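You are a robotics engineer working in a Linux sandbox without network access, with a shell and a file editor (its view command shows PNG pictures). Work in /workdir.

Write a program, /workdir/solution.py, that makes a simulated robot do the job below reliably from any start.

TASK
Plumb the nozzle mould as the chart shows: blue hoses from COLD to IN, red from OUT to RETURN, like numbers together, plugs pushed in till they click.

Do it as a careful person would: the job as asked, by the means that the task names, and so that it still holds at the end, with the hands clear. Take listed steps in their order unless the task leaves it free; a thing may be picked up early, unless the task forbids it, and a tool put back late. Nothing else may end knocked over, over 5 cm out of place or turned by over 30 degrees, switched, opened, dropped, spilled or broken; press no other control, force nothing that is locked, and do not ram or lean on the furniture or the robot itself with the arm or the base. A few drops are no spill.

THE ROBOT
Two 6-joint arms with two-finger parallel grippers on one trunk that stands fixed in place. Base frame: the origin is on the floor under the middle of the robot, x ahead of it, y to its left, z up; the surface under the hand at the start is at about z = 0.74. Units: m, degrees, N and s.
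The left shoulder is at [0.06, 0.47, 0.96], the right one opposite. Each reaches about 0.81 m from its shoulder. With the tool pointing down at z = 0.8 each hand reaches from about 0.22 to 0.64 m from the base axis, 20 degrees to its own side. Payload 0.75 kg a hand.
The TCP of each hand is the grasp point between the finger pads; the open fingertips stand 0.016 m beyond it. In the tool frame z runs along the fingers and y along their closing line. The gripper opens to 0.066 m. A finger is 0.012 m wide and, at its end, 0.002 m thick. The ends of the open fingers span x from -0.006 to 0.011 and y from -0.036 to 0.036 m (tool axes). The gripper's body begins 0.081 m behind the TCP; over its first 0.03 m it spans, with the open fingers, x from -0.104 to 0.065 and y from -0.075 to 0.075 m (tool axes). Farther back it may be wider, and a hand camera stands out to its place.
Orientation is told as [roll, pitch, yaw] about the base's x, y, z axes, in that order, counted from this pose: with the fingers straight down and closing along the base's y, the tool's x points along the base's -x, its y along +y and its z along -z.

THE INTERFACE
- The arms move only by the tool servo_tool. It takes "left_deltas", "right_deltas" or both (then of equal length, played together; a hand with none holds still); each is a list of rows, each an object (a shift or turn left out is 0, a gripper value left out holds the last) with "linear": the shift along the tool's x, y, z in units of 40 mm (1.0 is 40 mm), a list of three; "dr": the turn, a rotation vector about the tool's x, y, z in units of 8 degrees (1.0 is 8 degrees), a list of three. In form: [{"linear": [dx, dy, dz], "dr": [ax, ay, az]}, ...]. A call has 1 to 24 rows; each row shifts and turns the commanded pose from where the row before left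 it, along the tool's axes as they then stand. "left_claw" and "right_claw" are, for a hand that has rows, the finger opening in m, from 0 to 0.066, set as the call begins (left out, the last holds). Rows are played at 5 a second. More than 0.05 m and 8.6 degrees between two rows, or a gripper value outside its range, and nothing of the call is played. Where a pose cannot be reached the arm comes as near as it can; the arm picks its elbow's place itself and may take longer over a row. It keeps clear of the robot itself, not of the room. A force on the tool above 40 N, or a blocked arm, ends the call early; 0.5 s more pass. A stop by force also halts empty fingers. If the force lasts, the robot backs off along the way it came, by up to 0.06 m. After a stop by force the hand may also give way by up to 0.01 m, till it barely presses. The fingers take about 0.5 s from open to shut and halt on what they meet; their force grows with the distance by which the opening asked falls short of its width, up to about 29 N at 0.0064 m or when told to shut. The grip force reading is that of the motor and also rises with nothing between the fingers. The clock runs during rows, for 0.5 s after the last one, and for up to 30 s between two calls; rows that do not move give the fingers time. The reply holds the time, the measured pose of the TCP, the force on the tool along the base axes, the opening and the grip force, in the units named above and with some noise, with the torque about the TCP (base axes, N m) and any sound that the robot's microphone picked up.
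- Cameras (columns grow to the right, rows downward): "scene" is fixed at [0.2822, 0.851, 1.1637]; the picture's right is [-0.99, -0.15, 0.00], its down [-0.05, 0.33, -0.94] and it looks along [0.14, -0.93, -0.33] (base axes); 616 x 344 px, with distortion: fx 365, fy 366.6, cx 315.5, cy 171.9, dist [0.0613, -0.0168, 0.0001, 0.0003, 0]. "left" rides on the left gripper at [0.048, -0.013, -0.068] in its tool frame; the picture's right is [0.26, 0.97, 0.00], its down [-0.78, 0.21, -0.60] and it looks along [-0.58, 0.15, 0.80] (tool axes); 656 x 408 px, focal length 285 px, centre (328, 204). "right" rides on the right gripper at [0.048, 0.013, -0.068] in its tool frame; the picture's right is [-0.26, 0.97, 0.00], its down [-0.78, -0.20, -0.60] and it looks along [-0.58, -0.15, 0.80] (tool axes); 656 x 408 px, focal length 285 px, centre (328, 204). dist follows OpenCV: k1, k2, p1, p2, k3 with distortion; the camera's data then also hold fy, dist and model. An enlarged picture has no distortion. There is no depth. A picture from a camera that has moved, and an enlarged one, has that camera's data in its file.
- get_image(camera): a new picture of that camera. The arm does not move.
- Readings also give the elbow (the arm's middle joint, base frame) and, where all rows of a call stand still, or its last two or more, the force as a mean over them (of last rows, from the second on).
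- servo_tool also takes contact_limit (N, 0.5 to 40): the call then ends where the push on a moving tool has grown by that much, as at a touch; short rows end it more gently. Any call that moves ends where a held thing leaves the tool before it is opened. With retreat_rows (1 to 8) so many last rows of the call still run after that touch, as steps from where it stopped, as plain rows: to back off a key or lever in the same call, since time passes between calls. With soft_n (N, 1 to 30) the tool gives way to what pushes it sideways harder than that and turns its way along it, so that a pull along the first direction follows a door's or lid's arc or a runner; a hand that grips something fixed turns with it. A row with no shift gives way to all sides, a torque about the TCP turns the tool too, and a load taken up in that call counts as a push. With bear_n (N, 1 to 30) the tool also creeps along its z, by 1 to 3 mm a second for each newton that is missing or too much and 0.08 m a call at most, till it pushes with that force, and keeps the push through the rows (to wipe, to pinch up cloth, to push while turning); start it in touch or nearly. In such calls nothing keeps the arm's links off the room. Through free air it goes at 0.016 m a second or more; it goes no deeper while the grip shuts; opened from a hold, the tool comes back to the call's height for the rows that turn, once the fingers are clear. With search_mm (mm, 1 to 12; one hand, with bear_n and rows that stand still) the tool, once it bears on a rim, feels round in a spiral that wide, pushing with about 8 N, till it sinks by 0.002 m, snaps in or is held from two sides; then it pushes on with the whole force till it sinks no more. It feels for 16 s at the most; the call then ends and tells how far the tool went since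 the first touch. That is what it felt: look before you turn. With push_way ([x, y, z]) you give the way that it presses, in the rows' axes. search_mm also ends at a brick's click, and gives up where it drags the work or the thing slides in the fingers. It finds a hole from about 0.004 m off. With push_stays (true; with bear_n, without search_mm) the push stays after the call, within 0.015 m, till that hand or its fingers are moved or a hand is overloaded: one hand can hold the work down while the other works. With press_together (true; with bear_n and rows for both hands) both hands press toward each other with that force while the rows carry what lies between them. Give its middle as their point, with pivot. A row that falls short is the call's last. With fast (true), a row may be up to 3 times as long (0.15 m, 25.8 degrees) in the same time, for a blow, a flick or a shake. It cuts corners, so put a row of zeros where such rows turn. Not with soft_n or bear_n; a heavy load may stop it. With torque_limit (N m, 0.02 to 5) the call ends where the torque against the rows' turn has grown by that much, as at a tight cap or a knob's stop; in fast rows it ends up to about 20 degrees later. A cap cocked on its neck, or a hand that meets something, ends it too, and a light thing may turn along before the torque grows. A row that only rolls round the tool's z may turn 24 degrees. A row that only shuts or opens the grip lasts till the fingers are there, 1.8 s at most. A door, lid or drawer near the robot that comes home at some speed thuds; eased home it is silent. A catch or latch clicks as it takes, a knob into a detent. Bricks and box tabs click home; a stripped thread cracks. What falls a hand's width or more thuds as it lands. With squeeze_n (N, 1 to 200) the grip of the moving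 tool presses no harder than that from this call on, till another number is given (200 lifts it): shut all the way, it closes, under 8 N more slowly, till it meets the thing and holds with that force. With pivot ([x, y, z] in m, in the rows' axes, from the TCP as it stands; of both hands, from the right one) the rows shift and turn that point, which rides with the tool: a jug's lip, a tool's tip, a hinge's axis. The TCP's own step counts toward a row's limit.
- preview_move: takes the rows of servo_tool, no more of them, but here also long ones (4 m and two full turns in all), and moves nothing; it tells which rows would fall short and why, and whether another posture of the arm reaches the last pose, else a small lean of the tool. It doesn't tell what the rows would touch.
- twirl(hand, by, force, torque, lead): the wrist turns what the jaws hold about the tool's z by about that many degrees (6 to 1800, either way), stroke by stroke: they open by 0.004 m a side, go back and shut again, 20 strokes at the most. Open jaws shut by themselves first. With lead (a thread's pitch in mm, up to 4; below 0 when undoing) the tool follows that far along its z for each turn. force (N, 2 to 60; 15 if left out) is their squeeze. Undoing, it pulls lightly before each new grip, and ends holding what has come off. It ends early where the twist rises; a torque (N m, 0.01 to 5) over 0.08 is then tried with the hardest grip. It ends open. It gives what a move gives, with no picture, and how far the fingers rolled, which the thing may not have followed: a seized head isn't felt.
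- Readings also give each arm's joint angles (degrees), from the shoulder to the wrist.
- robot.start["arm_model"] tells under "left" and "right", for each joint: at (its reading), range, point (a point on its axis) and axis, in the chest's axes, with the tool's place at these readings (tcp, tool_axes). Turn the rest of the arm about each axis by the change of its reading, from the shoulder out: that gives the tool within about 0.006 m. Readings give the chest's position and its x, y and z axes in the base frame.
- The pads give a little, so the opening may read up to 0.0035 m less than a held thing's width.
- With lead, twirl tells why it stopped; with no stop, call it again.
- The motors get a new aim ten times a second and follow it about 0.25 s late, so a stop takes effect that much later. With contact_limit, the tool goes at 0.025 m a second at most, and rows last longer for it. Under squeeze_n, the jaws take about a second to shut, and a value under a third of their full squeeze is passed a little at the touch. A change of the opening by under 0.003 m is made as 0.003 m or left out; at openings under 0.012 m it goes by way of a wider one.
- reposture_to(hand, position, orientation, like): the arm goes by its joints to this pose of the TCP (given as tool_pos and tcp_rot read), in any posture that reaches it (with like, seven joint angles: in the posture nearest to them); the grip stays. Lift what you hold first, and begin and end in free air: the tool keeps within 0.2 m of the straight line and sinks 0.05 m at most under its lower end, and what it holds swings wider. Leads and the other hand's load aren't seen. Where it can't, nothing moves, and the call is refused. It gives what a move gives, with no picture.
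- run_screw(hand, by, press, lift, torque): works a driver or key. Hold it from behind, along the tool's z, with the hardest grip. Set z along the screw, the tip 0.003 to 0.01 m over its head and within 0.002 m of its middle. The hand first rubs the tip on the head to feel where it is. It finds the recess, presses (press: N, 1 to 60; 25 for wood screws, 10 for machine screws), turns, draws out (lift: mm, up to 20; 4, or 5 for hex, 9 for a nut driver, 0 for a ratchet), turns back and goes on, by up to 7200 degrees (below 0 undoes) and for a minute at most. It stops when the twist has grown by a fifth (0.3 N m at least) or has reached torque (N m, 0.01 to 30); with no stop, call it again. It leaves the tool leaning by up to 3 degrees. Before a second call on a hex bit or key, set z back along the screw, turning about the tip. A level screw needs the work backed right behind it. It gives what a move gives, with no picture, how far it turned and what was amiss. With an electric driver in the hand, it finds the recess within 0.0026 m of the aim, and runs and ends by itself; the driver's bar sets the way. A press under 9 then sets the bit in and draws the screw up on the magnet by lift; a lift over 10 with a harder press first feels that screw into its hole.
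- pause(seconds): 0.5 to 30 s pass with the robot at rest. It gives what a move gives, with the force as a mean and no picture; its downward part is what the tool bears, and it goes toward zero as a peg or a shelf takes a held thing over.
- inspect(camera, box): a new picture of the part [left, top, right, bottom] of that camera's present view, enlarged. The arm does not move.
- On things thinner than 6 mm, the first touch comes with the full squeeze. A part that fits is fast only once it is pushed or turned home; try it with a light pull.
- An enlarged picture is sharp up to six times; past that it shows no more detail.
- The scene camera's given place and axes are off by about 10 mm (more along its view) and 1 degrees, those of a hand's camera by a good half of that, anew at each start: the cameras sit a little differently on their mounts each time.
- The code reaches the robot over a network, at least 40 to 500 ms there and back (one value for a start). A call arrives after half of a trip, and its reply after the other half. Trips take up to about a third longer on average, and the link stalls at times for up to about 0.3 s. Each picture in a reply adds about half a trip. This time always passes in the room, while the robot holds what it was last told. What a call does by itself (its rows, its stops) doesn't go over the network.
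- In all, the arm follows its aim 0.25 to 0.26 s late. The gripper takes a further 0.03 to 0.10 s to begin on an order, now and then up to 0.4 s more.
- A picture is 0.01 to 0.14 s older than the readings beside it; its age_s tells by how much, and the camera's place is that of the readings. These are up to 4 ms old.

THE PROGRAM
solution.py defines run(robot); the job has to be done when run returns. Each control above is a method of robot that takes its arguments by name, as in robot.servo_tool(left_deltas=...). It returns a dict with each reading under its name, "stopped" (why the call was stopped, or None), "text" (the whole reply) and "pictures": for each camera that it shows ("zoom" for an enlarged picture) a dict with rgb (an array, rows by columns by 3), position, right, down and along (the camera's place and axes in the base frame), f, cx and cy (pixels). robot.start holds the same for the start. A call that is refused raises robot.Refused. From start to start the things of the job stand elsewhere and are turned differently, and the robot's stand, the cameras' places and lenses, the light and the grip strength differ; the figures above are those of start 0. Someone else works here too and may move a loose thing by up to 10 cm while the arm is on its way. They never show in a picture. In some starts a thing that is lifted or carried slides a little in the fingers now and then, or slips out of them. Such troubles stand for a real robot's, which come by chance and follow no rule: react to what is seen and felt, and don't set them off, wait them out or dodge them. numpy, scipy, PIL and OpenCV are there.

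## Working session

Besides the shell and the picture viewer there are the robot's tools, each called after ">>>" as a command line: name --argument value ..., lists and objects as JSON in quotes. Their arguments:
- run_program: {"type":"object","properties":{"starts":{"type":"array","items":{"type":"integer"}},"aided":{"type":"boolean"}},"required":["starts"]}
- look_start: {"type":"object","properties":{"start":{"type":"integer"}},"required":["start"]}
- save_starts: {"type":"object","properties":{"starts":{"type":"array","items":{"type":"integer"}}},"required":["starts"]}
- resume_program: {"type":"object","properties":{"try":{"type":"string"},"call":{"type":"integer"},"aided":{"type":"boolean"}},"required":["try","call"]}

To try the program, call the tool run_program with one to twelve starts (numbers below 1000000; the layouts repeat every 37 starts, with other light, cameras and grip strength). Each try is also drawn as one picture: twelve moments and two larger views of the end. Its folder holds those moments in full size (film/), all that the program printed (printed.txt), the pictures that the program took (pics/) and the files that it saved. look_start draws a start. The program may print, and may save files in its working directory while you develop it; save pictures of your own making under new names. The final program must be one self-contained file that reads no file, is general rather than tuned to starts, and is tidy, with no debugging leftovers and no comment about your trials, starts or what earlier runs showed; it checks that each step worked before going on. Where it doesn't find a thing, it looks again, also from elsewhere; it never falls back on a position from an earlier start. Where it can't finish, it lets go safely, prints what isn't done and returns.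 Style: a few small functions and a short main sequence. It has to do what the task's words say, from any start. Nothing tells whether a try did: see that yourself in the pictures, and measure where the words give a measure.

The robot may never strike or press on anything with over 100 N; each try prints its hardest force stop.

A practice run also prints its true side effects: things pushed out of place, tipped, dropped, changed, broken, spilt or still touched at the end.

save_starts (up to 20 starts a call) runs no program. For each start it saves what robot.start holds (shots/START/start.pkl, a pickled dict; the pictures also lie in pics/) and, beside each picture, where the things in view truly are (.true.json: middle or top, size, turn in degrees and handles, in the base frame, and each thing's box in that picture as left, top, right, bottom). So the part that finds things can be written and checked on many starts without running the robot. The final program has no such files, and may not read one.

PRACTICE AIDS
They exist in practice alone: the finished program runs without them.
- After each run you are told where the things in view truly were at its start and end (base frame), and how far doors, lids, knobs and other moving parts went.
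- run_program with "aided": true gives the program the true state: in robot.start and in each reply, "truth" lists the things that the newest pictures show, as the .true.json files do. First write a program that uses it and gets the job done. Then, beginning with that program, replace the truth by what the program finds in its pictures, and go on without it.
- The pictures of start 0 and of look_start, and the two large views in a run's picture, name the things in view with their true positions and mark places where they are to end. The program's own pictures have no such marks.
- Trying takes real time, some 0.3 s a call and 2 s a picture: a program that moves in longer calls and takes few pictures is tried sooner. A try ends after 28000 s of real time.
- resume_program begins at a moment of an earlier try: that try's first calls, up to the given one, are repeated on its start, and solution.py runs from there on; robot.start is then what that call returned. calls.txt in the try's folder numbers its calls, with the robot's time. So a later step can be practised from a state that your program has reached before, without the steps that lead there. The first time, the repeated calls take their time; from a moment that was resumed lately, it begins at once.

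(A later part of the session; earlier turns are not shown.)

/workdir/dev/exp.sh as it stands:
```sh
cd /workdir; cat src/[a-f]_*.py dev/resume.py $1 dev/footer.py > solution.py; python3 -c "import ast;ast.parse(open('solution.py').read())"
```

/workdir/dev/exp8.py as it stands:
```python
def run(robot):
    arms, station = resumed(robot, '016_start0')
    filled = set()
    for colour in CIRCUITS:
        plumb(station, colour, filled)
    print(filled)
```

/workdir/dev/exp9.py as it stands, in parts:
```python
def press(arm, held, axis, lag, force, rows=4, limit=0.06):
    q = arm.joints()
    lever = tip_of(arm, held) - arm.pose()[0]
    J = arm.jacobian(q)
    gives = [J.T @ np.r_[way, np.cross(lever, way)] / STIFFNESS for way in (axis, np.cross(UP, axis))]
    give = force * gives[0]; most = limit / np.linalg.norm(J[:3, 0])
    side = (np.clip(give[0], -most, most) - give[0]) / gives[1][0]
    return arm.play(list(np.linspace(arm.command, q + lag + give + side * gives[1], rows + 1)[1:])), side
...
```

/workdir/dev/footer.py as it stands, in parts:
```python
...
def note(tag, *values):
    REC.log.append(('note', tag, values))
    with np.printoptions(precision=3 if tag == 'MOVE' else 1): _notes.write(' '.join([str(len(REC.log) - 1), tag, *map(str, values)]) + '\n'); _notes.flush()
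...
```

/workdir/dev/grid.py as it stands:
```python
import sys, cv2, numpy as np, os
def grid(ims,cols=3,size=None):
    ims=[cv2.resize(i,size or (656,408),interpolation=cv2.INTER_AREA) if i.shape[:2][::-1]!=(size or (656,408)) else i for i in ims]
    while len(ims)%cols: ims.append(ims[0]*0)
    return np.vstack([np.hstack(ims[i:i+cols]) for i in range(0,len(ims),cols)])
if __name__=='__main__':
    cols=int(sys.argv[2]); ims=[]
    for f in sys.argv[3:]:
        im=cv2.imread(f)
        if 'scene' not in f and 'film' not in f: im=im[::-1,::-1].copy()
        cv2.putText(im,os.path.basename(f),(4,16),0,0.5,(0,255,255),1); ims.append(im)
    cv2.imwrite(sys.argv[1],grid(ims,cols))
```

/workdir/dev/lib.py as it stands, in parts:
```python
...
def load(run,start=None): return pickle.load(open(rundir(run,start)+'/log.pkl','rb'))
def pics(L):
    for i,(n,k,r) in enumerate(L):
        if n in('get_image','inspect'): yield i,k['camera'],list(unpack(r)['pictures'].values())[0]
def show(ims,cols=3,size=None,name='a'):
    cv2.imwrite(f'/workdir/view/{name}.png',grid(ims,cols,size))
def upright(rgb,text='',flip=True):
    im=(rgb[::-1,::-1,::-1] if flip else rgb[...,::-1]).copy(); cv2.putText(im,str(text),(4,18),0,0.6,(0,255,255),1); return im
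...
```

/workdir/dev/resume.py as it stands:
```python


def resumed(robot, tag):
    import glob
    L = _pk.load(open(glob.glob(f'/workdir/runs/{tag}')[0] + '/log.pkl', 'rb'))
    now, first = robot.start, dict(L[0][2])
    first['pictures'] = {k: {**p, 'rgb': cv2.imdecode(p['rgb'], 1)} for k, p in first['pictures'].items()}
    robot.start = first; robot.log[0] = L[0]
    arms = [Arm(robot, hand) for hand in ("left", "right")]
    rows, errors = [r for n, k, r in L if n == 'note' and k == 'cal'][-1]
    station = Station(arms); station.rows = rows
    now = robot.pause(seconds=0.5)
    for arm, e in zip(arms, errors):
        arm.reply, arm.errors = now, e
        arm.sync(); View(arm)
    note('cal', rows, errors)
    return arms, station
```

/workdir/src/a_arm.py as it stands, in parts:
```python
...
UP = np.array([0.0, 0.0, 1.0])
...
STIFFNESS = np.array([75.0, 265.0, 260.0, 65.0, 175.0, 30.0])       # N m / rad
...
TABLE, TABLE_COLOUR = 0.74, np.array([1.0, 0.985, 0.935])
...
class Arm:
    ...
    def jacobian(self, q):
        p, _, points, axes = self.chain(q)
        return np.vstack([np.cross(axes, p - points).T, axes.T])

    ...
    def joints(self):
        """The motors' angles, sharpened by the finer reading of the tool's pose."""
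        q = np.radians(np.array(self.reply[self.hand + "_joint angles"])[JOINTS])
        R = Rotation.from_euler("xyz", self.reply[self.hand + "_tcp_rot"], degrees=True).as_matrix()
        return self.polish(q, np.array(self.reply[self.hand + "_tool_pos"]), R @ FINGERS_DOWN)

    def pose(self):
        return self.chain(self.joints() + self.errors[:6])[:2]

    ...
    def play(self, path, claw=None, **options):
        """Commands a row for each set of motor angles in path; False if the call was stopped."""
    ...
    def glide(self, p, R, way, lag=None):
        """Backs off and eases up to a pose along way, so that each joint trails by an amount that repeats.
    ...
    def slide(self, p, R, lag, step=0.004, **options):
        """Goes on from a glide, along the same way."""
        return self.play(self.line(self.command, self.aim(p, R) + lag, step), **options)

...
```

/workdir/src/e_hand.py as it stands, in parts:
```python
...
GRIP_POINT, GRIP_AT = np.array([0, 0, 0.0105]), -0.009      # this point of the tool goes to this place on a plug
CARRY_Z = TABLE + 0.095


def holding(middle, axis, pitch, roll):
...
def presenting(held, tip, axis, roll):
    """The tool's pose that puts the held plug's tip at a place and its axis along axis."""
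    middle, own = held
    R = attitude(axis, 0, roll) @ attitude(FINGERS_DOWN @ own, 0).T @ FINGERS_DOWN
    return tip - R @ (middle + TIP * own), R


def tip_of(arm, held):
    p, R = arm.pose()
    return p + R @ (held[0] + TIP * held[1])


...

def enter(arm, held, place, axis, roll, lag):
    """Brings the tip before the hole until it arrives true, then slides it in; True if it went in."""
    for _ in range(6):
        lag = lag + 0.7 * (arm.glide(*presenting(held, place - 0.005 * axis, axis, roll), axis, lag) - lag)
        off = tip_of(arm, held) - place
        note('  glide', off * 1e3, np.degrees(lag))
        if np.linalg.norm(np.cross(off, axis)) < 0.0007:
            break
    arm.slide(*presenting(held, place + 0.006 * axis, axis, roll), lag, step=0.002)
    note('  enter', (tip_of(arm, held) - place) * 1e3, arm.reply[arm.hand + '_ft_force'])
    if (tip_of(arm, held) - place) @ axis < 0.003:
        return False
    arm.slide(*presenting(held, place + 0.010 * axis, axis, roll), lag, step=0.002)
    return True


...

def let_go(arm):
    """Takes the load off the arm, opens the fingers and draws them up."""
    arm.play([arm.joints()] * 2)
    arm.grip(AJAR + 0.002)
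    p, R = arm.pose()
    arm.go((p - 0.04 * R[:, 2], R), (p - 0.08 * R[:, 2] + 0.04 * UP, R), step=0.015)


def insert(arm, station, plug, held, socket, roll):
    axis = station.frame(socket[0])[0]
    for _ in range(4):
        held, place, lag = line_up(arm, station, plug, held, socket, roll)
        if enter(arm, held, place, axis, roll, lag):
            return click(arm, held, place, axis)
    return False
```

```bash
cd /workdir; tail -n +5 runs/022_start0/notes.txt
```

```text
10 hover 1.0 [-0.   0.2  0.1] [ 0.4 -0.   0.7] [ 0.8 -0.6 -0. ]
12   glide [ 0.5 -0.  -0.1] [ 0.1 -0.5 -0.1  0.1 -0.2 -0.3]
14   down [-1.2  1.  -0.1]
16   grip 0.0146 28.8
20 line 0.67 [ 0.6 -0.2 -1. ] [ 0.  -0.1  0. ] 1.0 [-0.3  0.  -0.2]
31 RES 0 -3 6 [-3.4  0.5 -2.8] [ 0.2 -1.2 -4.3] [ 0.2 -1.4 -4.6] [ 0.3 -1.7 -4.9] [-17.0, 9.8, 1.8]
33 out [-12.4 -17.8  -2.3]
35 out [-25.1  -4.5  -8.1]
38 line 0.68 [ 0.1  0.  -0.5] [0.  0.  0.1] 1.0 [-0.2 -0.1  0. ]
45 RES 3 0 2 [-1.9  3.1  0.4] [-0.3  1.1 -1.8] [ 2.  -0.   0.3] [ 3.  -0.2  0.2] [-10.0, 2.5, 0.3]
47 out [-10.9 -12.2  -1.8]
49 out [-24.   -1.2  -2.6]
52 line 0.65 [ 0.1 -0.2  0.2] [ 0.2 -0.1  0.3] 1.0 [-0.1 -0.2 -0.2]
60 RES -2 0 3 [-2.  -1.7  0.3] [-0.3 -4.6 -2. ] [-0.3 -5.  -2.5] [-0.3 -5.3 -2.5] [-18.0, 11.8, 2.4]
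62 out [-15.6 -20.6  -1.8]
64 out [-24.1  -6.6  -3.2]
67 line 0.68 [-0.2  0.1 -0.2] [0.  0.1 0. ] 1.0 [-0.1 -0.2 -0.2]
72 RES 0 -2 0 [-2.7  0.2 -1.7] [-0.3 -0.3 -3.2] [-0.3 -0.5 -3.5] [-0.2 -0.7 -3.6] [-11.0, 2.1, 1.8]
74 out [-12.9 -14.8  -2.6]
76 out [-24.7  -3.6  -6.4]
79 line 0.67 [ 0.3 -0.   0.1] [-0.1 -0.  -0.1] 1.0 [-0.2 -0.1 -0.2]
84 RES 0 2 0 [-3.2  0.3  1.4] [ 1.3 -0.3  0.9] [ 1.7 -0.1  0.4] [ 2.6 -0.3  0. ] [-13.6, 8.3, 1.3]
86 out [-7.2 -9.5 -0.3]
88 out [-24.3  -4.3  -2. ]
91 line 0.65 [0.2 0.1 0.3] [-0.1  0.1 -0.1] 1.0 [-0.2 -0.2 -0.4]
98 RES 2 0 2 [-3.   2.2  0.4] [1.6 0.  0.1] [ 2.1  0.  -0. ] [ 3.6 -0.1  0.1] [-16.8, 10.8, 0.8]
101 out [-20.5 -21.6  -3.2]
103 out [-27.5  -6.7  -4.7]
106 line 0.68 [-0.2 -0.1 -0.3] [-0.  -0.  -0.1] 1.0 [-0.2 -0.2 -0.1]
113 RES 0 0 2 [-3.2  0.  -0.1] [ 1.5 -0.2  0.4] [ 2.6 -0.4  0.2] [ 3.6 -0.3 -0.2] [-13.8, 6.2, 1.3]
115 push 11 -0.0 [ 4.  -0.3 -0.2] [-12.3, 1.5, 0.2]  None
117 push 13 -0.0 [ 7.2 -0.3  0.5] [-18.9, 9.8, -1.4]  None
119 push 15 -0.0 [ 8.  -0.8  0.5] [-22.8, 9.8, 0.7]  None
121 push 17 -0.0 [ 8.5 -1.   0.4] [-26.6, 11.7, 0.1]  None
123 push 19 -1.0 [ 9.2 -1.   0.4] [-29.4, 15.0, 0.9]  None
125 push 21 -2.6 [ 9.3 -1.   0.4] [-30.3, 14.7, -1.2]  None
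127 push 23 -4.2 [ 9.4 -1.   0.4] [-22.5, 5.6, -0.5]  None
129 push 25 -5.9 [ 9.6 -1.   0.5] [-30.6, 15.4, -2.0]  None
131 push 27 -7.5 [ 9.2 -0.4  1.3] [-7.4, 9.9, -0.4]  stopped in row 4 (left hand): the force on the tool passed its limit at 40 N (the readings are from after the stop); the commanded pose is now the measured one
133 lim 60 62.712114316176695 [0.8, -19.5, -4.0] None
135 lim 65 67.57935438639456 [-9.7, -8.4, -1.3] None
137 lim 70 72.41397294896288 [-21.8, 7.4, -3.4] None
139 lim 75 77.46865664361295 [-21.7, 4.5, -0.5] None
141 lim 80 82.37350854673878 [-15.1, -4.6, -0.3] None
143 lim 85 0.0 [-10.3, 12.0, -0.6] stopped in row 3 (left hand): the arm was blocked; the commanded pose is now the measured one
```

```bash
cd /workdir/dev; ls ../runs | tr '\n' ' '; python3 - <<'EOF'
from lib import *
import os
for d in sorted(glob.glob('/workdir/runs/0*')):
    if not os.path.exists(d+'/log.pkl'): continue
    try: L=pickle.load(open(d+'/log.pkl','rb'))
    except Exception as e: continue
    for i,e in enumerate(L):
        r=e[-1]
        if isinstance(r,dict) and 'snap' in str(r.get('heard','')):
            print(d)
            for e in L[max(i-14,0):i+2]:
                r=e[-1]
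                if isinstance(r,dict) and 'left_tool_pos' in r: print('  ',e[0],{k:v for k,v in e[1].items() if 'deltas' not in k},r['left_tool_pos'],r['left_ft_force'],r['left_torque'],r.get('heard',''))
EOF
cat exp5.py
```

```text
002_start1 004_start0 005_start0 006_start0 007_start0 008_start0 009_start0 010_start0 011_start0 012_start1 013_start15 013_start9 014_start0 014_start1 014_start10 014_start13 014_start15 014_start2 014_start22 014_start3 014_start35 014_start4 014_start5 014_start9 015_start0 016_start0 017_start0 018_start0 019_start0 020_start0 021_start0 022_start0 def things(r):
    t=r.get('truth'); return t if isinstance(t,list) else t['things']
def run(robot):
    b=B(robot); h='left'; K=Kin(ST0,h)
    def q_now(): 
        return K.ik(*pose(b.r,h),np.radians(np.array(b.r[h+'_joint angles'])[J]))[0]
    def show():
        b.snap('scene'); print([(t['centre'],t.get('yaw'),t.get('tilt')) for t in things(b.log[-1]) if t['name']=='blue hose plug' and t['centre'][2]>0.76])
    p0,R=pose(b.r,h); X=np.array([1.,0,0]); q0=q_now(); KP=np.array([75,265,260,65,175,30.])
    Jc=K.fk(q0,True)[2]
    for F in (10,15,20,24,28,32,35,38,41,44,47,50):
        qc=q0+Jc.T@np.r_[F*X,np.cross(R[:,2]*0.0105,F*X)]/KP
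        r=b.go(h,*K.fk(qc),quiet=True); p,Q=pose(r,h); q=q_now()
        print(F,np.round((p-p0)*1000,1),np.round(np.degrees(Rot.from_matrix(Q@R.T).as_rotvec()),1),r['left_ft_force'],'dq',np.round(np.degrees(qc-q),1),'JF',np.round(K.fk(q,True)[2][:3].T@-np.array(r['left_ft_force']),1),r['stopped'],{k:v for k,v in r.items() if not k.startswith(('left','right','chest','text','pictures','truth','time_s','stopped'))})
        show()
        if r['stopped']: break
    b.snap('scene',[180,230,260,290]); b.snap(h,[228,100,428,260]); b.save()Traceback (most recent call last):
  File "<stdin>", line 8, in <module>
KeyError: -1
```

```bash
cd /workdir/runs; head -30 011_start0/printed.txt | cut -c1-230; ls 011_start0
```

```text
10 [ 0.  -0.2  0. ] [0. 0. 0.] [-11.8, 0.3, -0.2] dq [-1.3 -0.4 -0.8 -0.5 -0.6 -0. ] JF [-1.8 -1.9 -4.3 -0.7 -2.   0. ] None {}
[([0.54, 0.3, 0.789], -88.0, 93)]
15 [ 0.1 -0.2 -0.1] [ 0.   0.1 -0.1] [-19.9, 2.7, -2.5] dq [-1.9 -0.6 -1.1 -1.  -1.   0.2] JF [-2.1 -4.4 -8.1 -0.9 -3.7  0. ] None {}
[([0.54, 0.3, 0.789], -89.0, 93)]
20 [ 0.2 -0.3 -0.1] [ 0.   0.2 -0.2] [-20.2, 1.1, -2.1] dq [-2.5 -0.8 -1.4 -1.4 -1.4  0.5] JF [-2.9 -4.2 -7.9 -1.1 -3.6  0. ] None {}
[([0.54, 0.3, 0.789], -89.0, 93)]
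24 [ 0.3 -0.2  0. ] [ 0.   0.2 -0.2] [-27.9, 2.8, -4.3] dq [-3.  -0.9 -1.7 -1.6 -1.6  0.5] JF [ -3.3  -6.5 -11.4  -1.4  -5.1   0. ] None {}
[([0.54, 0.3, 0.789], -89.0, 93)]
28 [5.  0.3 2.4] [ 0.1 -0.8 -0.4] [-21.9, 0.2, -5.9] dq [-3.4 -1.1 -1.6 -1.1 -1.3  0.2] JF [-3.5 -6.2 -9.4 -1.4 -3.9  0. ] None {'heard': 'snap'}
[([0.545, 0.3, 0.79], -90.0, 88)]
32 [5.1 0.2 2.3] [-0.  -0.7 -0.3] [-28.7, 0.2, -5.6] dq [-3.9 -1.3 -1.9 -1.5 -1.7  0.3] JF [ -4.7  -7.1 -11.7  -1.8  -5.    0. ] None {}
[([0.545, 0.3, 0.79], -90.0, 88)]
35 [5.1 0.1 2.4] [-0.1 -0.6 -0.3] [-30.7, 1.3, -7.1] dq [-4.2 -1.4 -2.  -1.9 -1.9  0.6] JF [ -4.5  -8.2 -13.   -1.8  -5.5   0. ] None {}
[([0.545, 0.3, 0.791], -90.0, 88)]
38 [ 5.6 -0.2  2.4] [-0.2 -0.7 -0.4] [-30.5, -1.0, -5.8] dq [-4.6 -1.5 -2.2 -2.2 -2.   0.7] JF [ -5.6  -7.4 -12.2  -2.   -5.2   0. ] None {}
[([0.545, 0.3, 0.791], -90.0, 88)]
41 [ 6.3 -0.1  2.4] [-0.2 -0.9 -0.5] [-31.3, -2.1, -7.4] dq [-4.9 -1.6 -2.5 -2.2 -1.9  0.7] JF [ -6.2  -8.2 -12.8  -2.2  -5.3   0. ] None {}
[([0.545, 0.3, 0.791], -90.0, 88)]
44 [ 7.3 -0.1  2.8] [-0.2 -1.1 -0.3] [-32.6, -2.0, -8.4] dq [-5.3 -1.8 -2.6 -2.1 -2.   0.3] JF [ -6.4  -8.9 -13.5  -2.3  -5.6   0. ] None {}
[([0.545, 0.3, 0.791], -90.0, 88)]
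47 [9.2 0.  3.3] [-0.2 -1.6 -0.5] [-28.9, -3.8, -8.4] dq [-5.7 -1.9 -2.8 -2.  -1.7  0.3] JF [ -6.6  -8.3 -12.   -2.2  -4.8   0. ] None {}
[([0.545, 0.3, 0.791], -90.0, 88)]
50 [10.6  0.7  5.4] [-0.  -1.8 -0.5] [-4.0, 2.0, 0.6] dq [-6.  -1.9 -2.9 -1.9 -2.1  0.2] JF [ 0.3 -0.4 -1.5 -0.  -0.8 -0. ] stopped in row 1 (left hand): the force on the tool passed its limit at 40 N (the readings are from after 
[([0.545, 0.3, 0.791], -90.0, 87)]
calls.txt
film
film.png
log.pkl
pics
printed.txt
solution.py
```

```bash
cd /workdir; python3 - <<'EOF'
s=open('src/e_hand.py').read()
old=s[s.index("def enter("):s.index("def let_go(")]
new='''def press(arm, held, axis, lag, force, rows=3):
    """Bends the soft joints so that the tip pushes along axis with this force; False if that was stopped."""
    q = arm.joints()
    J, lever = arm.jacobian(q), tip_of(arm, held) - arm.pose()[0] - 0.004 * axis
    along, aside = (J.T @ np.r_[way, np.cross(lever, way)] / STIFFNESS for way in (axis, np.cross(UP, axis)))
    most = LEAD / np.linalg.norm(J[:3, 0])
    side = (np.clip(force * along[0], -most, most) - force * along[0]) / aside[0]
    went = arm.play(list(np.linspace(arm.command, q + lag + force * along + side * aside, rows + 1)[1:]))
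    arm.side_force = side
    return went


def enter(arm, held, place, axis, roll, lag):
    """Brings the tip before the hole until it arrives true, then slides it in; gives the lag, or None on a miss."""
    for _ in range(8):
        lag = lag + 0.6 * (arm.glide(*presenting(held, place - 0.002 * axis, axis, roll), axis, lag) - lag)
        off = tip_of(arm, held) - place
        note('  glide', off * 1e3, np.degrees(lag))
        if np.linalg.norm(np.cross(off, axis)) < 0.0007:
            break
    arm.slide(*presenting(held, place + 0.002 * axis, axis, roll), lag, step=0.0015)
    note('  enter', (tip_of(arm, held) - place) * 1e3, arm.reply[arm.hand + '_ft_force'])
    for force in 5, 9:
        press(arm, held, axis, lag, force)
        note('  press', (tip_of(arm, held) - place) * 1e3, arm.reply[arm.hand + '_ft_force'])
    if (tip_of(arm, held) - place) @ axis > 0.0018:
        return lag
    arm.slide(*presenting(held, place - 0.015 * axis, axis, roll), lag - 1.2 * arm.drag)
    return None


def click(arm, held, place, axis, lag):
    """Pushes straight along the socket, harder step by step, till the plug is heard to snap in."""
    arm.sounds.clear()
    for force, rows in (13, 3), (16, 3), (18, 3), (20, 3), (22, 3), (24, 3), (26, 3), (29, 1), (32, 1), (35, 1):
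        went = press(arm, held, axis, lag, force, rows)
        note('  push', force, round(arm.side_force), (tip_of(arm, held) - place) * 1e3, np.degrees(arm.pose()[1] @ held[1] - axis), arm.reply[arm.hand + '_ft_force'], arm.sounds[-1], (arm.reply['stopped'] or '')[:70])
        if "snap" in "".join(arm.sounds):
            return True
    return False


'''
s=s.replace(old,new)
s=s.replace("""        if enter(arm, held, place, axis, roll, lag):
            return click(arm, held, place, axis)""","""        lag = enter(arm, held, place, axis, roll, lag)
        if lag is not None:
            return click(arm, held, place, axis, lag) or True""")
s=s.replace("CARRY_Z = TABLE + 0.095\n","CARRY_Z = TABLE + 0.095\nLEAD = 0.072        # a command much farther from the hand than this counts as a blocked arm\n")
open('src/e_hand.py','w').write(s)
EOF
sh dev/exp.sh dev/exp8.py
```

```text
(no output)
```

>>> resume_program --try "016_start0" --call 59

```text
start 0: the program ran to its end; ended at 1069 s after 462 calls; force stops 15, the hardest at 40 N; side effects: none; picture: runs/023_start0/film.png
truly, at the start (base frame, m): blue hose middle [0.428, 0.173, 0.748]; blue hose plug middle [0.467, 0.358, 0.748], turned -41.0 degrees; blue hose plug middle [0.512, 0.002, 0.748], turned -129.0 degrees; blue hose middle [0.341, 0.155, 0.745]; blue hose plug middle [0.404, 0.332, 0.748], turned -48.0 degrees; blue hose plug middle [0.41, -0.019, 0.748], turned -130.0 degrees; blue hose middle [0.436, 0.157, 0.745]; blue hose plug middle [0.509, 0.33, 0.748], turned -50.0 degrees; blue hose plug middle [0.496, -0.019, 0.748], turned -131.0 degrees; red hose middle [0.246, -0.261, 0.743]; red hose plug middle [0.296, -0.081, 0.748], turned -44.0 degrees;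 red hose plug middle [0.327, -0.43, 0.748], turned -126.0 degrees; red hose middle [0.441, -0.351, 0.745]; red hose plug middle [0.489, -0.17, 0.748], turned -43.0 degrees; red hose plug middle [0.525, -0.519, 0.748], turned -124.0 degrees; red hose middle [0.385, -0.277, 0.747]
truly, at the end (base frame, m): blue hose middle [0.45, 0.174, 0.772]; blue hose plug middle [0.538, 0.3, 0.789], turned -90.0 degrees; blue hose plug middle [0.545, 0.053, 0.79], turned -91.0 degrees; blue hose middle [0.444, 0.083, 0.773]; blue hose plug middle [0.516, 0.238, 0.749], turned -61.0 degrees; blue hose plug middle [0.544, -0.037, 0.79], turned -90.0 degrees; blue hose middle [0.449, 0.131, 0.768]; blue hose plug middle [0.539, 0.255, 0.789], turned -89.0 degrees; blue hose plug middle [0.539, 0.008, 0.79], turned -92.0 degrees; red hose middle [0.452, -0.206, 0.783]; red hose plug middle [0.545, -0.083, 0.79], turned -89.0 degrees; red hose plug middle [0.545, -0.33, 0.79], turned -90.0 degrees; red hose middle [0.45, -0.293, 0.773]; red hose plug middle [0.545, -0.173, 0.79], turned -89.0 degrees; red hose plug middle [0.538, -0.419, 0.789], turned -93.0 degrees; red hose middle [0.45, -0.25, 0.777]
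{(0, 1), (1, 2), (2, 1), (0, 0), (3, 1), (1, 1), (2, 0), (3, 0), (0, 2), (2, 2), (1, 0), (3, 2)}
calls 733 real 455 cpu 42
```

```bash
cd /workdir; tail -n +5 runs/023_start0/notes.txt | grep -v "glide\|down\|grip"
```

```text
16 scan 6 [(31, [(0, 2), (1, 5), (3, 4)]), (63, [(0, 2), (1, 4), (3, 5)])]
17 MOVE [ 0.512 -0.003  0.746] (1, 0) 17 left 35 0 0
21 hover 0.9722222222222222 [0.1 0.6 1. ] [ 0.5 -0.   0.7] [ 0.8 -0.6 -0. ]
31 line 0.65 [ 0.   0.3 -0.5] [-0.1 -0.2 -0.1] 1.0 [-0.1 -0.1 -0.2]
37   enter [ 1.1 -0.7 -0.3] [-10.0, 12.4, 3.2]
39   press [2.7 0.  0.1] [-12.1, 9.9, 0.2]
41   press [4.3 0.3 0. ] [-8.5, 0.9, 1.3]
43   push 13 0 [8.  0.1 0.8] [-0.  -0.8 -0.1] [-17.7, 8.3, 1.3]  
45   push 16 0 [8.6 0.  0.6] [-0.  -1.1 -0.1] [-18.4, 6.1, 0.1]  
47   push 18 0 [ 9.6 -0.4  0.7] [-0.  -1.2 -0.1] [-26.7, 11.8, 2.0]  
49   push 20 0 [ 9.9 -0.7  0.8] [-0.  -1.5 -0.1] [-23.4, 5.6, 1.4]  
51   push 22 0 [10.5 -0.8  0.9] [-0.  -1.6  0. ] [-28.6, 11.2, -0.1]  
53   push 24 -2 [11.2 -0.8  1.1] [-0.  -1.6  0. ] [-30.0, 10.9, 0.9]  
55   push 26 -4 [13.8 -1.   1.1] [-0.  -1.6  0.1] [-30.5, 11.9, -0.8]  
57   push 29 -6 [16.2 -0.4  2.2] [-0.  -1.5  0.4] [-8.3, 10.0, 0.5] snap stopped in row 1 (left hand): the force on the tool passed its limit a
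70 scan 6 [(38, [(0, 3), (1, 4), (2, 5)]), (43, [(0, 3), (1, 2), (4, 5)])]
71 MOVE [ 0.495 -0.024  0.748] (1, 1) 23 left 35 0 -12
75 hover 1.0 [ 1.1 -0.3 -0.3] [ 0.5 -0.   0.7] [ 0.7 -0.7 -0. ]
89 line 0.6 [-0.5 -0.3 -0.1] [-0.3 -0.1 -0.5] 0.67 [-0.1 -0.1  0.2]
93   enter [1.8 0.1 0.5] [-10.3, 12.4, 1.8]
95   press [ 2.9  0.1 -0.2] [-10.4, 8.0, 0.3]
97   press [ 4.9 -0.1 -0.3] [-16.6, 11.6, 2.1]
99   push 13 0 [ 8.1 -0.1  0.8] [-0.  -1.5 -0.1] [-11.3, 1.6, -0.5]  
101   push 16 0 [ 8.4 -0.5  0.8] [-0.  -1.9 -0.2] [-17.9, 2.8, 1.1]  
103   push 18 0 [ 9.  -0.5  0.5] [-0.1 -2.2 -0.1] [-24.4, 8.7, 0.5]  
105   push 20 -1 [ 9.2 -0.7  0.5] [-0.1 -2.3 -0.1] [-28.1, 12.9, 1.0]  
107   push 22 -3 [10.3 -1.2  0.4] [-0.1 -2.  -0.2] [-20.8, 4.4, 2.2]  
109   push 24 -5 [10.2 -0.3  0.8] [-0.  -1.7 -0.4] [-3.7, 4.9, 2.2]  stopped in row 3 (left hand): the force on the tool passed its limit a
111   push 26 -7 [10.6 -1.   0.2] [-0.1 -2.2 -0.5] [-33.5, 19.6, -1.7]  
113   push 29 -10 [10.5 -0.4  0.9] [-0.1 -2.  -0.6] [-2.4, 2.8, 3.2]  stopped in row 1 (left hand): the force on the tool passed its limit a
115   push 32 -12 [10.5 -0.4  1. ] [-0.1 -2.  -0.5] [-4.1, 2.9, 1.6]  stopped in row 3 (left hand): the force on the tool passed its limit a
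117   push 35 -15 [11.1 -1.4  0.6] [-0.1 -2.  -0.4] [-28.9, 12.9, -4.7]  
130 scan 6 [(49, [(0, 1), (2, 4), (3, 5)]), (148, [(0, 1), (2, 4)])]
131 MOVE [ 0.41  -0.023  0.748] (1, 2) 30 right 35 7 0
136 hover 1.0 [ 0.3 -0.2 -0.9] [ 0.4 -0.   0.7] [ 0.8 -0.6  0. ]
148 line 0.58 [ 0.3  0.3 -1.3] [ 0.2 -1.3  0.2] 1.0 [-0.3 -0.   0.1]
154   enter [ 0.6  0.5 -0.6] [-12.4, -14.5, 4.0]
156   press [ 1.1  0.2 -0.2] [-12.3, -9.2, 2.4]
158   press [ 2.9 -0.2  0.4] [-13.4, -7.3, 1.5]
160   push 13 0 [ 4.4 -0.7  0.5] [0.  0.2 0.3] [-16.9, -8.4, 0.5]  
162   push 16 0 [ 8.2 -1.2  1.5] [-0.   0.5  0.7] [-12.6, 1.4, 0.2]  
164   push 18 0 [ 8.8 -1.3  1.3] [-0.   0.7  0.8] [-23.1, -8.4, 1.8]  
166   push 20 0 [ 9.7 -1.3  1.3] [-0.   0.6  0.9] [-27.6, -10.9, 2.2]  
168   push 22 2 [12.3 -1.   1.9] [-0.   0.2  1.3] [-14.9, 4.2, -1.5]  
170   push 24 4 [14.  -1.3  2.2] [-0.   0.2  1.6] [-26.0, -10.3, 0.2] snap 
184 scan 6 [(57, [(0, 5), (1, 3), (2, 4)]), (154, [(0, 5), (1, 3)])]
185 MOVE [0.386 0.247 0.747] (0, 2) 0 left 25 0 0
189 hover 0.7638888888888888 [0.1 0.4 0.7] [0.4 0.2 0.7] [ 0.4  0.9 -0. ]
199 line 0.49 [ 0.7 -0.1 -0.7] [-2.  -0.3 -4.9] 0.89 [-0.2  0.1 -0. ]
203   enter [ 0.2 -0.1 -0.6] [-10.1, 5.4, 0.8]
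205   press [ 0.7  1.3 -0.7] [-12.0, 5.5, 0.8]
207   press [ 0.7  1.3 -0.6] [-9.3, 0.7, 1.9]
211 line 0.47 [0.2 0.3 0.1] [ 0.1 -0.2  0.2] 0.94 [-0.2  0.1 -0.1]
221   enter [ 0.5  0.2 -1.6] [-10.5, 6.3, 1.3]
223   press [ 0.6 -0.2 -2. ] [-13.6, 4.9, 2.2]
225   press [ 0.6 -0.2 -2.3] [-20.6, 6.4, 1.9]
229 line 0.44 [-2.4 -0.2  0.2] [-0.6  0.3 -1.7] 0.94 [-0.2 -0.2 -0.2]
233   enter [ 2.4 -0.2 -0.2] [-9.4, 6.4, 2.5]
235   press [ 3.2 -0.  -0.1] [-11.2, 3.6, 2.4]
237   press [ 3.4 -0.2 -0.2] [-19.2, 5.2, 3.8]
239   push 13 0 [ 3.7 -0.3  0.9] [-0.  -0.1 -1.3] [-20.8, 5.2, 3.3]  
241   push 16 0 [ 4.5 -0.6  2.7] [-0.  -0.1 -1.4] [-27.4, 6.9, 2.4]  
243   push 18 0 [ 5.6 -0.8  4.7] [-0.  -0.  -1.5] [-26.8, 6.2, 3.4]  
245   push 20 0 [10.1 -1.5 10.5] [-0.   0.1 -1.2] [-26.6, 4.4, 7.3]  
247   push 22 0 [21.  -0.4 19.8] [0.  0.4 0.3] [-17.4, 0.8, 3.8]  
249   push 24 0 [25.8 -0.3 23. ] [-0.   0.4  0.7] [-27.0, 3.8, 2.6]  
251   push 26 0 [25.3 -0.4 22.9] [0.  0.1 0.2] [-1.7, 0.7, 0.4]  stopped in row 3 (left hand): the force on the tool passed its limit a
253   push 29 0 [25.3 -0.8 22.8] [0.  0.2 0.2] [-3.2, 2.3, 0.7]  stopped in row 2 (left hand): the force on the tool passed its limit a
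255   push 32 0 [25.3 -1.2 22.5] [0.  0.2 0.1] [-3.5, 1.4, 0.4]  stopped in row 2 (left hand): the force on the tool passed its limit a
257   push 35 0 [26.  -1.9 22. ] [-0.   0.1  0.4] [-38.3, 2.9, -6.2]  
270 scan 5 [(97, [(0, 3), (1, 4)]), (186, [(0, 3), (2, 4)])]
271 MOVE [0.489 0.277 0.747] (0, 1) 0 left 25 0 0
275 hover 0.8333333333333334 [ 0.9  1.  -0.2] [0.5 0.3 0.7] [0.8 0.6 0. ]
287 line 0.47 [ 0.3 -0.2 -0.9] [0.  0.1 0.1] 0.83 [-0.2 -0.1 -0.2]
293   enter [2.4 0.8 0.2] [-8.2, 4.4, 3.7]
295   press [2.8 0.4 0.2] [-8.5, 3.0, 1.4]
297   press [2.8 0.2 0.1] [-15.8, 3.3, 0.1]
299   push 13 0 [ 3.8 -0.1  0.1] [ 0.   0.2 -0. ] [-16.2, 3.1, -1.1]  
301   push 16 0 [ 5.6 -0.2  0.6] [0.  0.3 0.2] [-15.7, 0.2, -0.2]  
303   push 18 0 [8.1 0.4 1.9] [0.  0.3 0.4] [-17.9, 2.3, -2.3]  
305   push 20 0 [8.7 0.  1.8] [0.  0.5 0.3] [-28.0, 5.9, -0.4]  
307   push 22 0 [ 8.9 -0.2  1.7] [0.  0.3 0. ] [-30.7, 5.8, -1.2]  
309   push 24 0 [ 9.  -0.3  1.8] [ 0.   0.1 -0.1] [-29.1, 3.7, -2.0]  
311   push 26 0 [ 9.4 -0.3  1.8] [ 0.   0.4 -0.1] [-28.4, 3.6, -2.1]  
313   push 29 0 [ 9.6 -0.6  1.8] [ 0.   0.1 -0.3] [-36.4, 4.5, -1.6]  
315   push 32 0 [ 9.8 -0.7  1.8] [-0.   0.  -0.4] [-39.5, 5.6, -2.8]  
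317   push 35 0 [ 9.7 -0.   2.3] [-0.  -0.  -0.5] [-3.3, 2.7, -0.1]  stopped in row 1 (left hand): the force on the tool passed its limit a
330 scan 3 [(76, [(0, 2)]), (180, [])]
331 MOVE [0.452 0.328 0.747] (0, 0) 2 left 20 0 0
335 hover 0.8333333333333334 [ 0.5  1.3 -0.5] [0.5 0.3 0.7] [0.7 0.7 0. ]
345 line 0.46 [-0.4  0.2 -1.1] [-1.8  0.1 -5.9] 0.83 [-0.3  0.1 -0.4]
349   enter [ 1.8 -0.3 -0. ] [-9.6, 4.0, 1.9]
351   press [3.5 0.2 1.1] [-8.8, 2.0, 2.0]
353   press [4.7 0.2 1.6] [-16.4, 2.7, -0.1]
355   push 13 0 [ 5.4 -0.1  1.5] [-0.  -0.8 -0.3] [-16.7, 1.7, -0.2]  
357   push 16 0 [ 6.  -0.2  1.3] [-0.  -0.9 -0.7] [-20.0, 1.0, 0.3]  
359   push 18 0 [ 6.3 -0.2  1.3] [-0. -1. -1.] [-27.5, 4.2, -1.6]  
361   push 20 0 [ 7.8 -0.1  1.5] [-0.  -1.2 -1.2] [-27.3, 3.0, -2.8]  
363   push 22 0 [ 8.3 -0.2  1.6] [-0.  -1.3 -1.3] [-30.8, 4.3, -2.7]  
365   push 24 0 [ 8.5 -0.3  1.5] [-0.1 -1.5 -1.8] [-33.7, 5.2, -1.8]  
367   push 26 0 [ 8.6 -0.4  1.4] [-0.1 -1.6 -2. ] [-35.5, 3.2, -4.2]  
369   push 29 0 [ 8.8 -0.4  1.3] [-0.1 -1.7 -2.5] [-38.8, 3.9, -4.4]  
371   push 32 0 [ 8.5 -0.1  1.5] [-0.1 -1.7 -2.7] [1.1, 0.5, 1.0]  stopped in row 1 (left hand): the force on the tool passed its limit a
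373   push 35 0 [ 9.6 -0.   1.9] [-0.1 -1.5 -2.9] [1.2, -0.2, 2.0]  stopped in row 2 (left hand): the force on the tool passed its limit a
387 scan 6 [(29, [(0, 2), (1, 3), (4, 5)]), (136, [(0, 2), (1, 3)])]
388 MOVE [ 0.487 -0.175  0.747] (2, 2) 28 right 20 -14 0
392 hover 0.8333333333333334 [-0.   0.8 -0. ] [ 0.5 -0.2  0.7] [0.7 0.7 0. ]
402 line 0.82 [ 0.4  0.6 -1.3] [-0.6 -0.2 -1.8] 1.0 [-0.4 -0.1 -0.2]
406   enter [1.5 0.8 0.9] [-12.1, -8.8, 1.8]
408   press [2.9 0.5 0. ] [-15.5, -8.8, 1.2]
410   press [4.4 0.  0.1] [-18.5, -7.9, 1.6]
412   push 13 0 [ 7.6 -0.1  1. ] [0.  0.3 0.1] [-19.6, -6.3, -1.0]  
414   push 16 0 [ 8.7 -0.1  1. ] [0.  0.3 0.1] [-19.7, -2.6, -0.2]  
416   push 18 0 [ 9.6 -0.1  0.8] [0.  0.5 0.1] [-23.7, -5.7, 0.9]  
418   push 20 0 [ 9.9 -0.2  0.7] [0.  0.9 0.1] [-28.2, -6.5, -0.8]  
420   push 22 0 [10.3 -0.2  0.9] [0.  1.  0.1] [-26.6, -4.3, -0.5]  
422   push 24 0 [12.2 -0.4  1.4] [-0.   1.3  0.2] [-23.9, -2.2, -1.6]  
424   push 26 0 [14.6 -0.4  1.5] [-0.   1.4  0.2] [-29.8, -4.0, -2.7] snap 
437 scan 6 [(38, [(0, 2), (1, 3), (4, 5)]), (138, [(0, 2), (1, 3)])]
438 MOVE [ 0.435 -0.102  0.748] (2, 1) 10 right 20 0 0
442 hover 0.9305555555555556 [ 0.8  0.8 -0.7] [ 0.4 -0.1  0.7] [0.9 0.5 0. ]
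462 scan 6 [(36, [(0, 2), (1, 3), (4, 5)]), (136, [(0, 2), (1, 3)])]
463 MOVE [ 0.442 -0.092  0.747] (2, 1) 9 right 20 0 0
467 hover 0.9166666666666666 [ 0.3  1.1 -0.4] [ 0.4 -0.1  0.7] [0.9 0.5 0. ]
477 line 0.63 [-1.1  0.6 -1.6] [-0.6  0.  -1.8] 0.89 [-0.2  0.1 -0.1]
487   enter [ 1.7  0.6 -0.2] [-14.3, -11.0, 2.7]
489   press [ 3.1 -0.   0. ] [-10.3, -5.1, 2.1]
491   press [ 5.  -0.3 -0. ] [-14.4, -4.7, 2.0]
493   push 13 0 [ 7.7 -0.6  0.1] [ 0.   0.9 -0.5] [-21.7, -8.1, -1.7]  
495   push 16 0 [ 9.2 -0.5 -0.1] [-0.   1.1 -0.7] [-22.2, -6.6, 0.6]  
497   push 18 0 [10.2 -0.5 -0.2] [-0.   1.3 -0.8] [-31.8, -11.3, 2.1]  
499   push 20 0 [10.5 -0.5 -0.2] [-0.   1.5 -1. ] [-33.2, -9.7, 0.9]  
501   push 22 0 [14.  -0.6  0.3] [-0.   1.8 -0.7] [-25.7, -4.5, -0.7] snap 
514 scan 6 [(41, [(0, 1), (2, 4), (3, 5)]), (142, [(0, 1), (3, 5)])]
515 MOVE [ 0.295 -0.084  0.747] (2, 0) 18 right 35 0 0
519 hover 0.5833333333333334 [-0.   1.4  0.2] [ 0.3 -0.1  0.7] [0.7 0.7 0. ]
529 line 0.58 [ 1.   0.4 -1.4] [-0.4  0.1 -0.6] 0.72 [-0.2 -0.3 -0. ]
539   enter [1.2 0.5 0.3] [-13.0, -13.2, 4.1]
541   press [2.4 0.1 0.4] [-12.9, -9.6, 1.5]
543   press [ 3.5 -0.   0.4] [-14.9, -8.7, 2.3]
545   push 13 0 [ 6.8 -0.5  1.3] [0.  0.3 0. ] [-15.1, -4.4, -1.9]  
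547   push 16 0 [ 8.1 -0.6  1.1] [ 0.   0.4 -0.1] [-22.4, -9.1, 1.6]  
549   push 18 0 [ 9.2 -0.6  1.1] [ 0.   0.2 -0.2] [-29.6, -12.6, 3.2]  
551   push 20 0 [ 9.5 -0.6  1.2] [ 0.   0.4 -0.5] [-29.5, -12.8, 0.4]  
553   push 22 0 [ 9.9 -0.6  1.1] [-0.   0.3 -0.8] [-33.6, -12.2, 1.8]  
555   push 24 1 [11.7  0.5  0.9] [-0.   0.6 -1. ] [6.1, 6.5, -1.4]  stopped in row 3 (right hand): the force on the tool passed its limit 
557   push 26 3 [13.2 -0.6  1.5] [-0.   0.8 -0.8] [-29.1, -9.7, -4.2] snap 
570 scan 6 [(55, [(0, 5), (1, 4), (2, 3)]), (155, [(0, 5), (1, 4)])]
571 MOVE [ 0.316 -0.363  0.747] (3, 0) 2 right 20 0 0
575 hover 1.0 [-0.2 -1.1 -0.8] [ 0.3 -0.4  0.7] [ 0.1 -1.   0. ]
585 line 0.49 [ 1.4  0.1 -1. ] [ 0.  -0.7  0.1] 0.89 [-0.7  0.  -0.1]
597   enter [ 2.7  0.1 -0.1] [-10.1, -3.6, 0.9]
599   press [ 4.2 -0.4 -0.2] [-14.5, -4.1, 2.3]
601   press [ 5.8 -0.3 -0. ] [-19.7, -3.8, 1.8]
603   push 13 0 [ 9.  -0.5 -0.3] [-0.  -0.2 -0.3] [-20.5, -4.0, -0.6]  
605   push 16 0 [10.  -0.7 -0.3] [-0.  -0.1 -0.3] [-25.2, -3.9, 1.4]  
607   push 18 0 [10.9 -0.7 -0.2] [-0.  -0.1 -0.5] [-30.8, -3.5, 2.7]  
609   push 20 0 [10.9 -0.7 -0.1] [-0.   0.2 -1. ] [-31.2, -3.3, -0.9]  
611   push 22 0 [14.6 -0.4 -0.2] [-0.   0.5 -0.9] [-22.3, -1.1, -3.6] snap 
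624 scan 4 [(37, [(0, 2), (1, 3)]), (137, [(1, 3)])]
625 MOVE [ 0.458 -0.398  0.747] (3, 1) 3 right 20 0 0
629 hover 1.0 [ 0.5 -0.2 -0.6] [ 0.5 -0.4  0.7] [ 0.8 -0.6 -0.1]
641 line 0.44 [-1.1  0.1  0.2] [-1.1 -0.6 -3.2] 0.89 [-0.6  0.   0. ]
647   enter [ 1.5  0.  -1.4] [-10.8, -2.1, 1.7]
649   press [ 4.4 -0.3 -0.1] [-7.5, 0.1, 1.8]
651   press [ 5.8 -0.2 -0.2] [-17.9, -1.5, -0.7]
653   push 13 0 [ 8.2 -0.6  0.8] [0.  0.4 0.5] [-14.3, 0.1, -2.1]  
655   push 16 0 [ 9.8 -0.5  1.4] [0.  0.8 0.5] [-18.6, -0.1, 0.3]  
657   push 18 0 [10.3 -0.4  1.4] [-0.   0.9  0.5] [-22.7, -1.4, 0.2]  
659   push 20 0 [10.9 -0.4  1.2] [0.  1.  0.1] [-32.2, -2.0, 2.2]  
661   push 22 0 [11.  -0.4  1.2] [ 0.   1.  -0.2] [-33.4, -1.2, 0.2]  
663   push 24 0 [11.1 -0.4  1.1] [-0.   1.  -0.6] [-36.6, -2.4, 1.0]  
665   push 26 0 [11.1 -0.6  1. ] [-0.   1.1 -1. ] [-37.9, -1.2, -0.5]  
667   push 29 0 [11.  -0.6  1.1] [-0.   1.1 -1.1] [-38.4, -1.9, -0.3]  
669   push 32 0 [10.8 -0.5  0.8] [-0.   1.3 -1.5] [-1.0, -1.5, 1.1]  stopped in row 1 (right hand): the force on the tool passed its limit 
671   push 35 0 [14.3 -0.1  1.3] [-0.   1.3 -1.3] [5.6, 1.7, 0.9]  stopped in row 2 (right hand): the force on the tool passed its limit 
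684 scan 2 [(17, [(0, 1)]), (120, [])]
685 MOVE [ 0.497 -0.475  0.747] (3, 2) 6 right 20 0 0
689 hover 1.0 [ 0.8 -0.6 -1.1] [ 0.5 -0.5  0.7] [ 0.7 -0.7  0. ]
699 line 0.44 [ 0.3  0.1 -0.5] [ 0.1 -0.4  0.2] 0.94 [-0.6  0.2 -0. ]
705   enter [ 1.2 -2.4 -0.7] [-9.4, -1.6, 2.4]
707   press [ 2.4 -1.8  0.4] [-8.4, 0.5, 1.9]
709   press [ 3.1 -0.8  0.5] [-16.3, 0.5, 0.0]
711   push 13 0 [ 3.3 -0.6  0.5] [-0.  -0.8 -0.4] [-18.4, -0.1, 0.9]  
713   push 16 0 [ 3.3 -0.7  0.4] [-0.  -0.8 -0.7] [-25.3, -1.6, -1.6]  
715   push 18 0 [ 3.3 -0.5 -0.1] [-0.  -0.7 -1.1] [-29.4, -0.1, -1.0]  
717   push 20 0 [ 3.5 -0.5 -0.2] [-0.  -0.8 -1.3] [-30.3, -1.5, -0.6]  
719   push 22 0 [ 6.2 -0.4  1.7] [-0.  -1.  -1.1] [-24.6, -0.1, -3.2]  
721   push 24 0 [ 8.9 -0.6  2.2] [-0.  -1.1 -1. ] [-28.5, -0.2, -4.1]  
723   push 26 0 [ 9.3 -0.6  2. ] [-0.  -1.2 -1.3] [-32.6, -0.1, -3.0]  
725   push 29 0 [ 9.6 -0.6  2. ] [-0.  -1.2 -1.5] [-39.3, -1.1, -0.5]  
727   push 32 0 [ 9.4 -0.6  1.8] [-0.1 -1.2 -1.8] [-3.8, 0.1, 0.3]  stopped in row 1 (right hand): the force on the tool passed its limit 
729   push 35 0 [ 9.5 -0.6  1.2] [-0.1 -1.2 -2.1] [2.2, 0.2, 4.5]  stopped in row 2 (right hand): the force on the tool passed its limit 
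```

```bash
cd /workdir/dev; python3 - <<'EOF'
from lib import *
L=load(23,0); ims=[upright(p['rgb'],i)[20:400,180:480] for i,c,p in pics(L) if i in(198,210,228,286,344,584,640,698)]; show(ims,4,(450,570))
EOF
```

```text
(no output)
```

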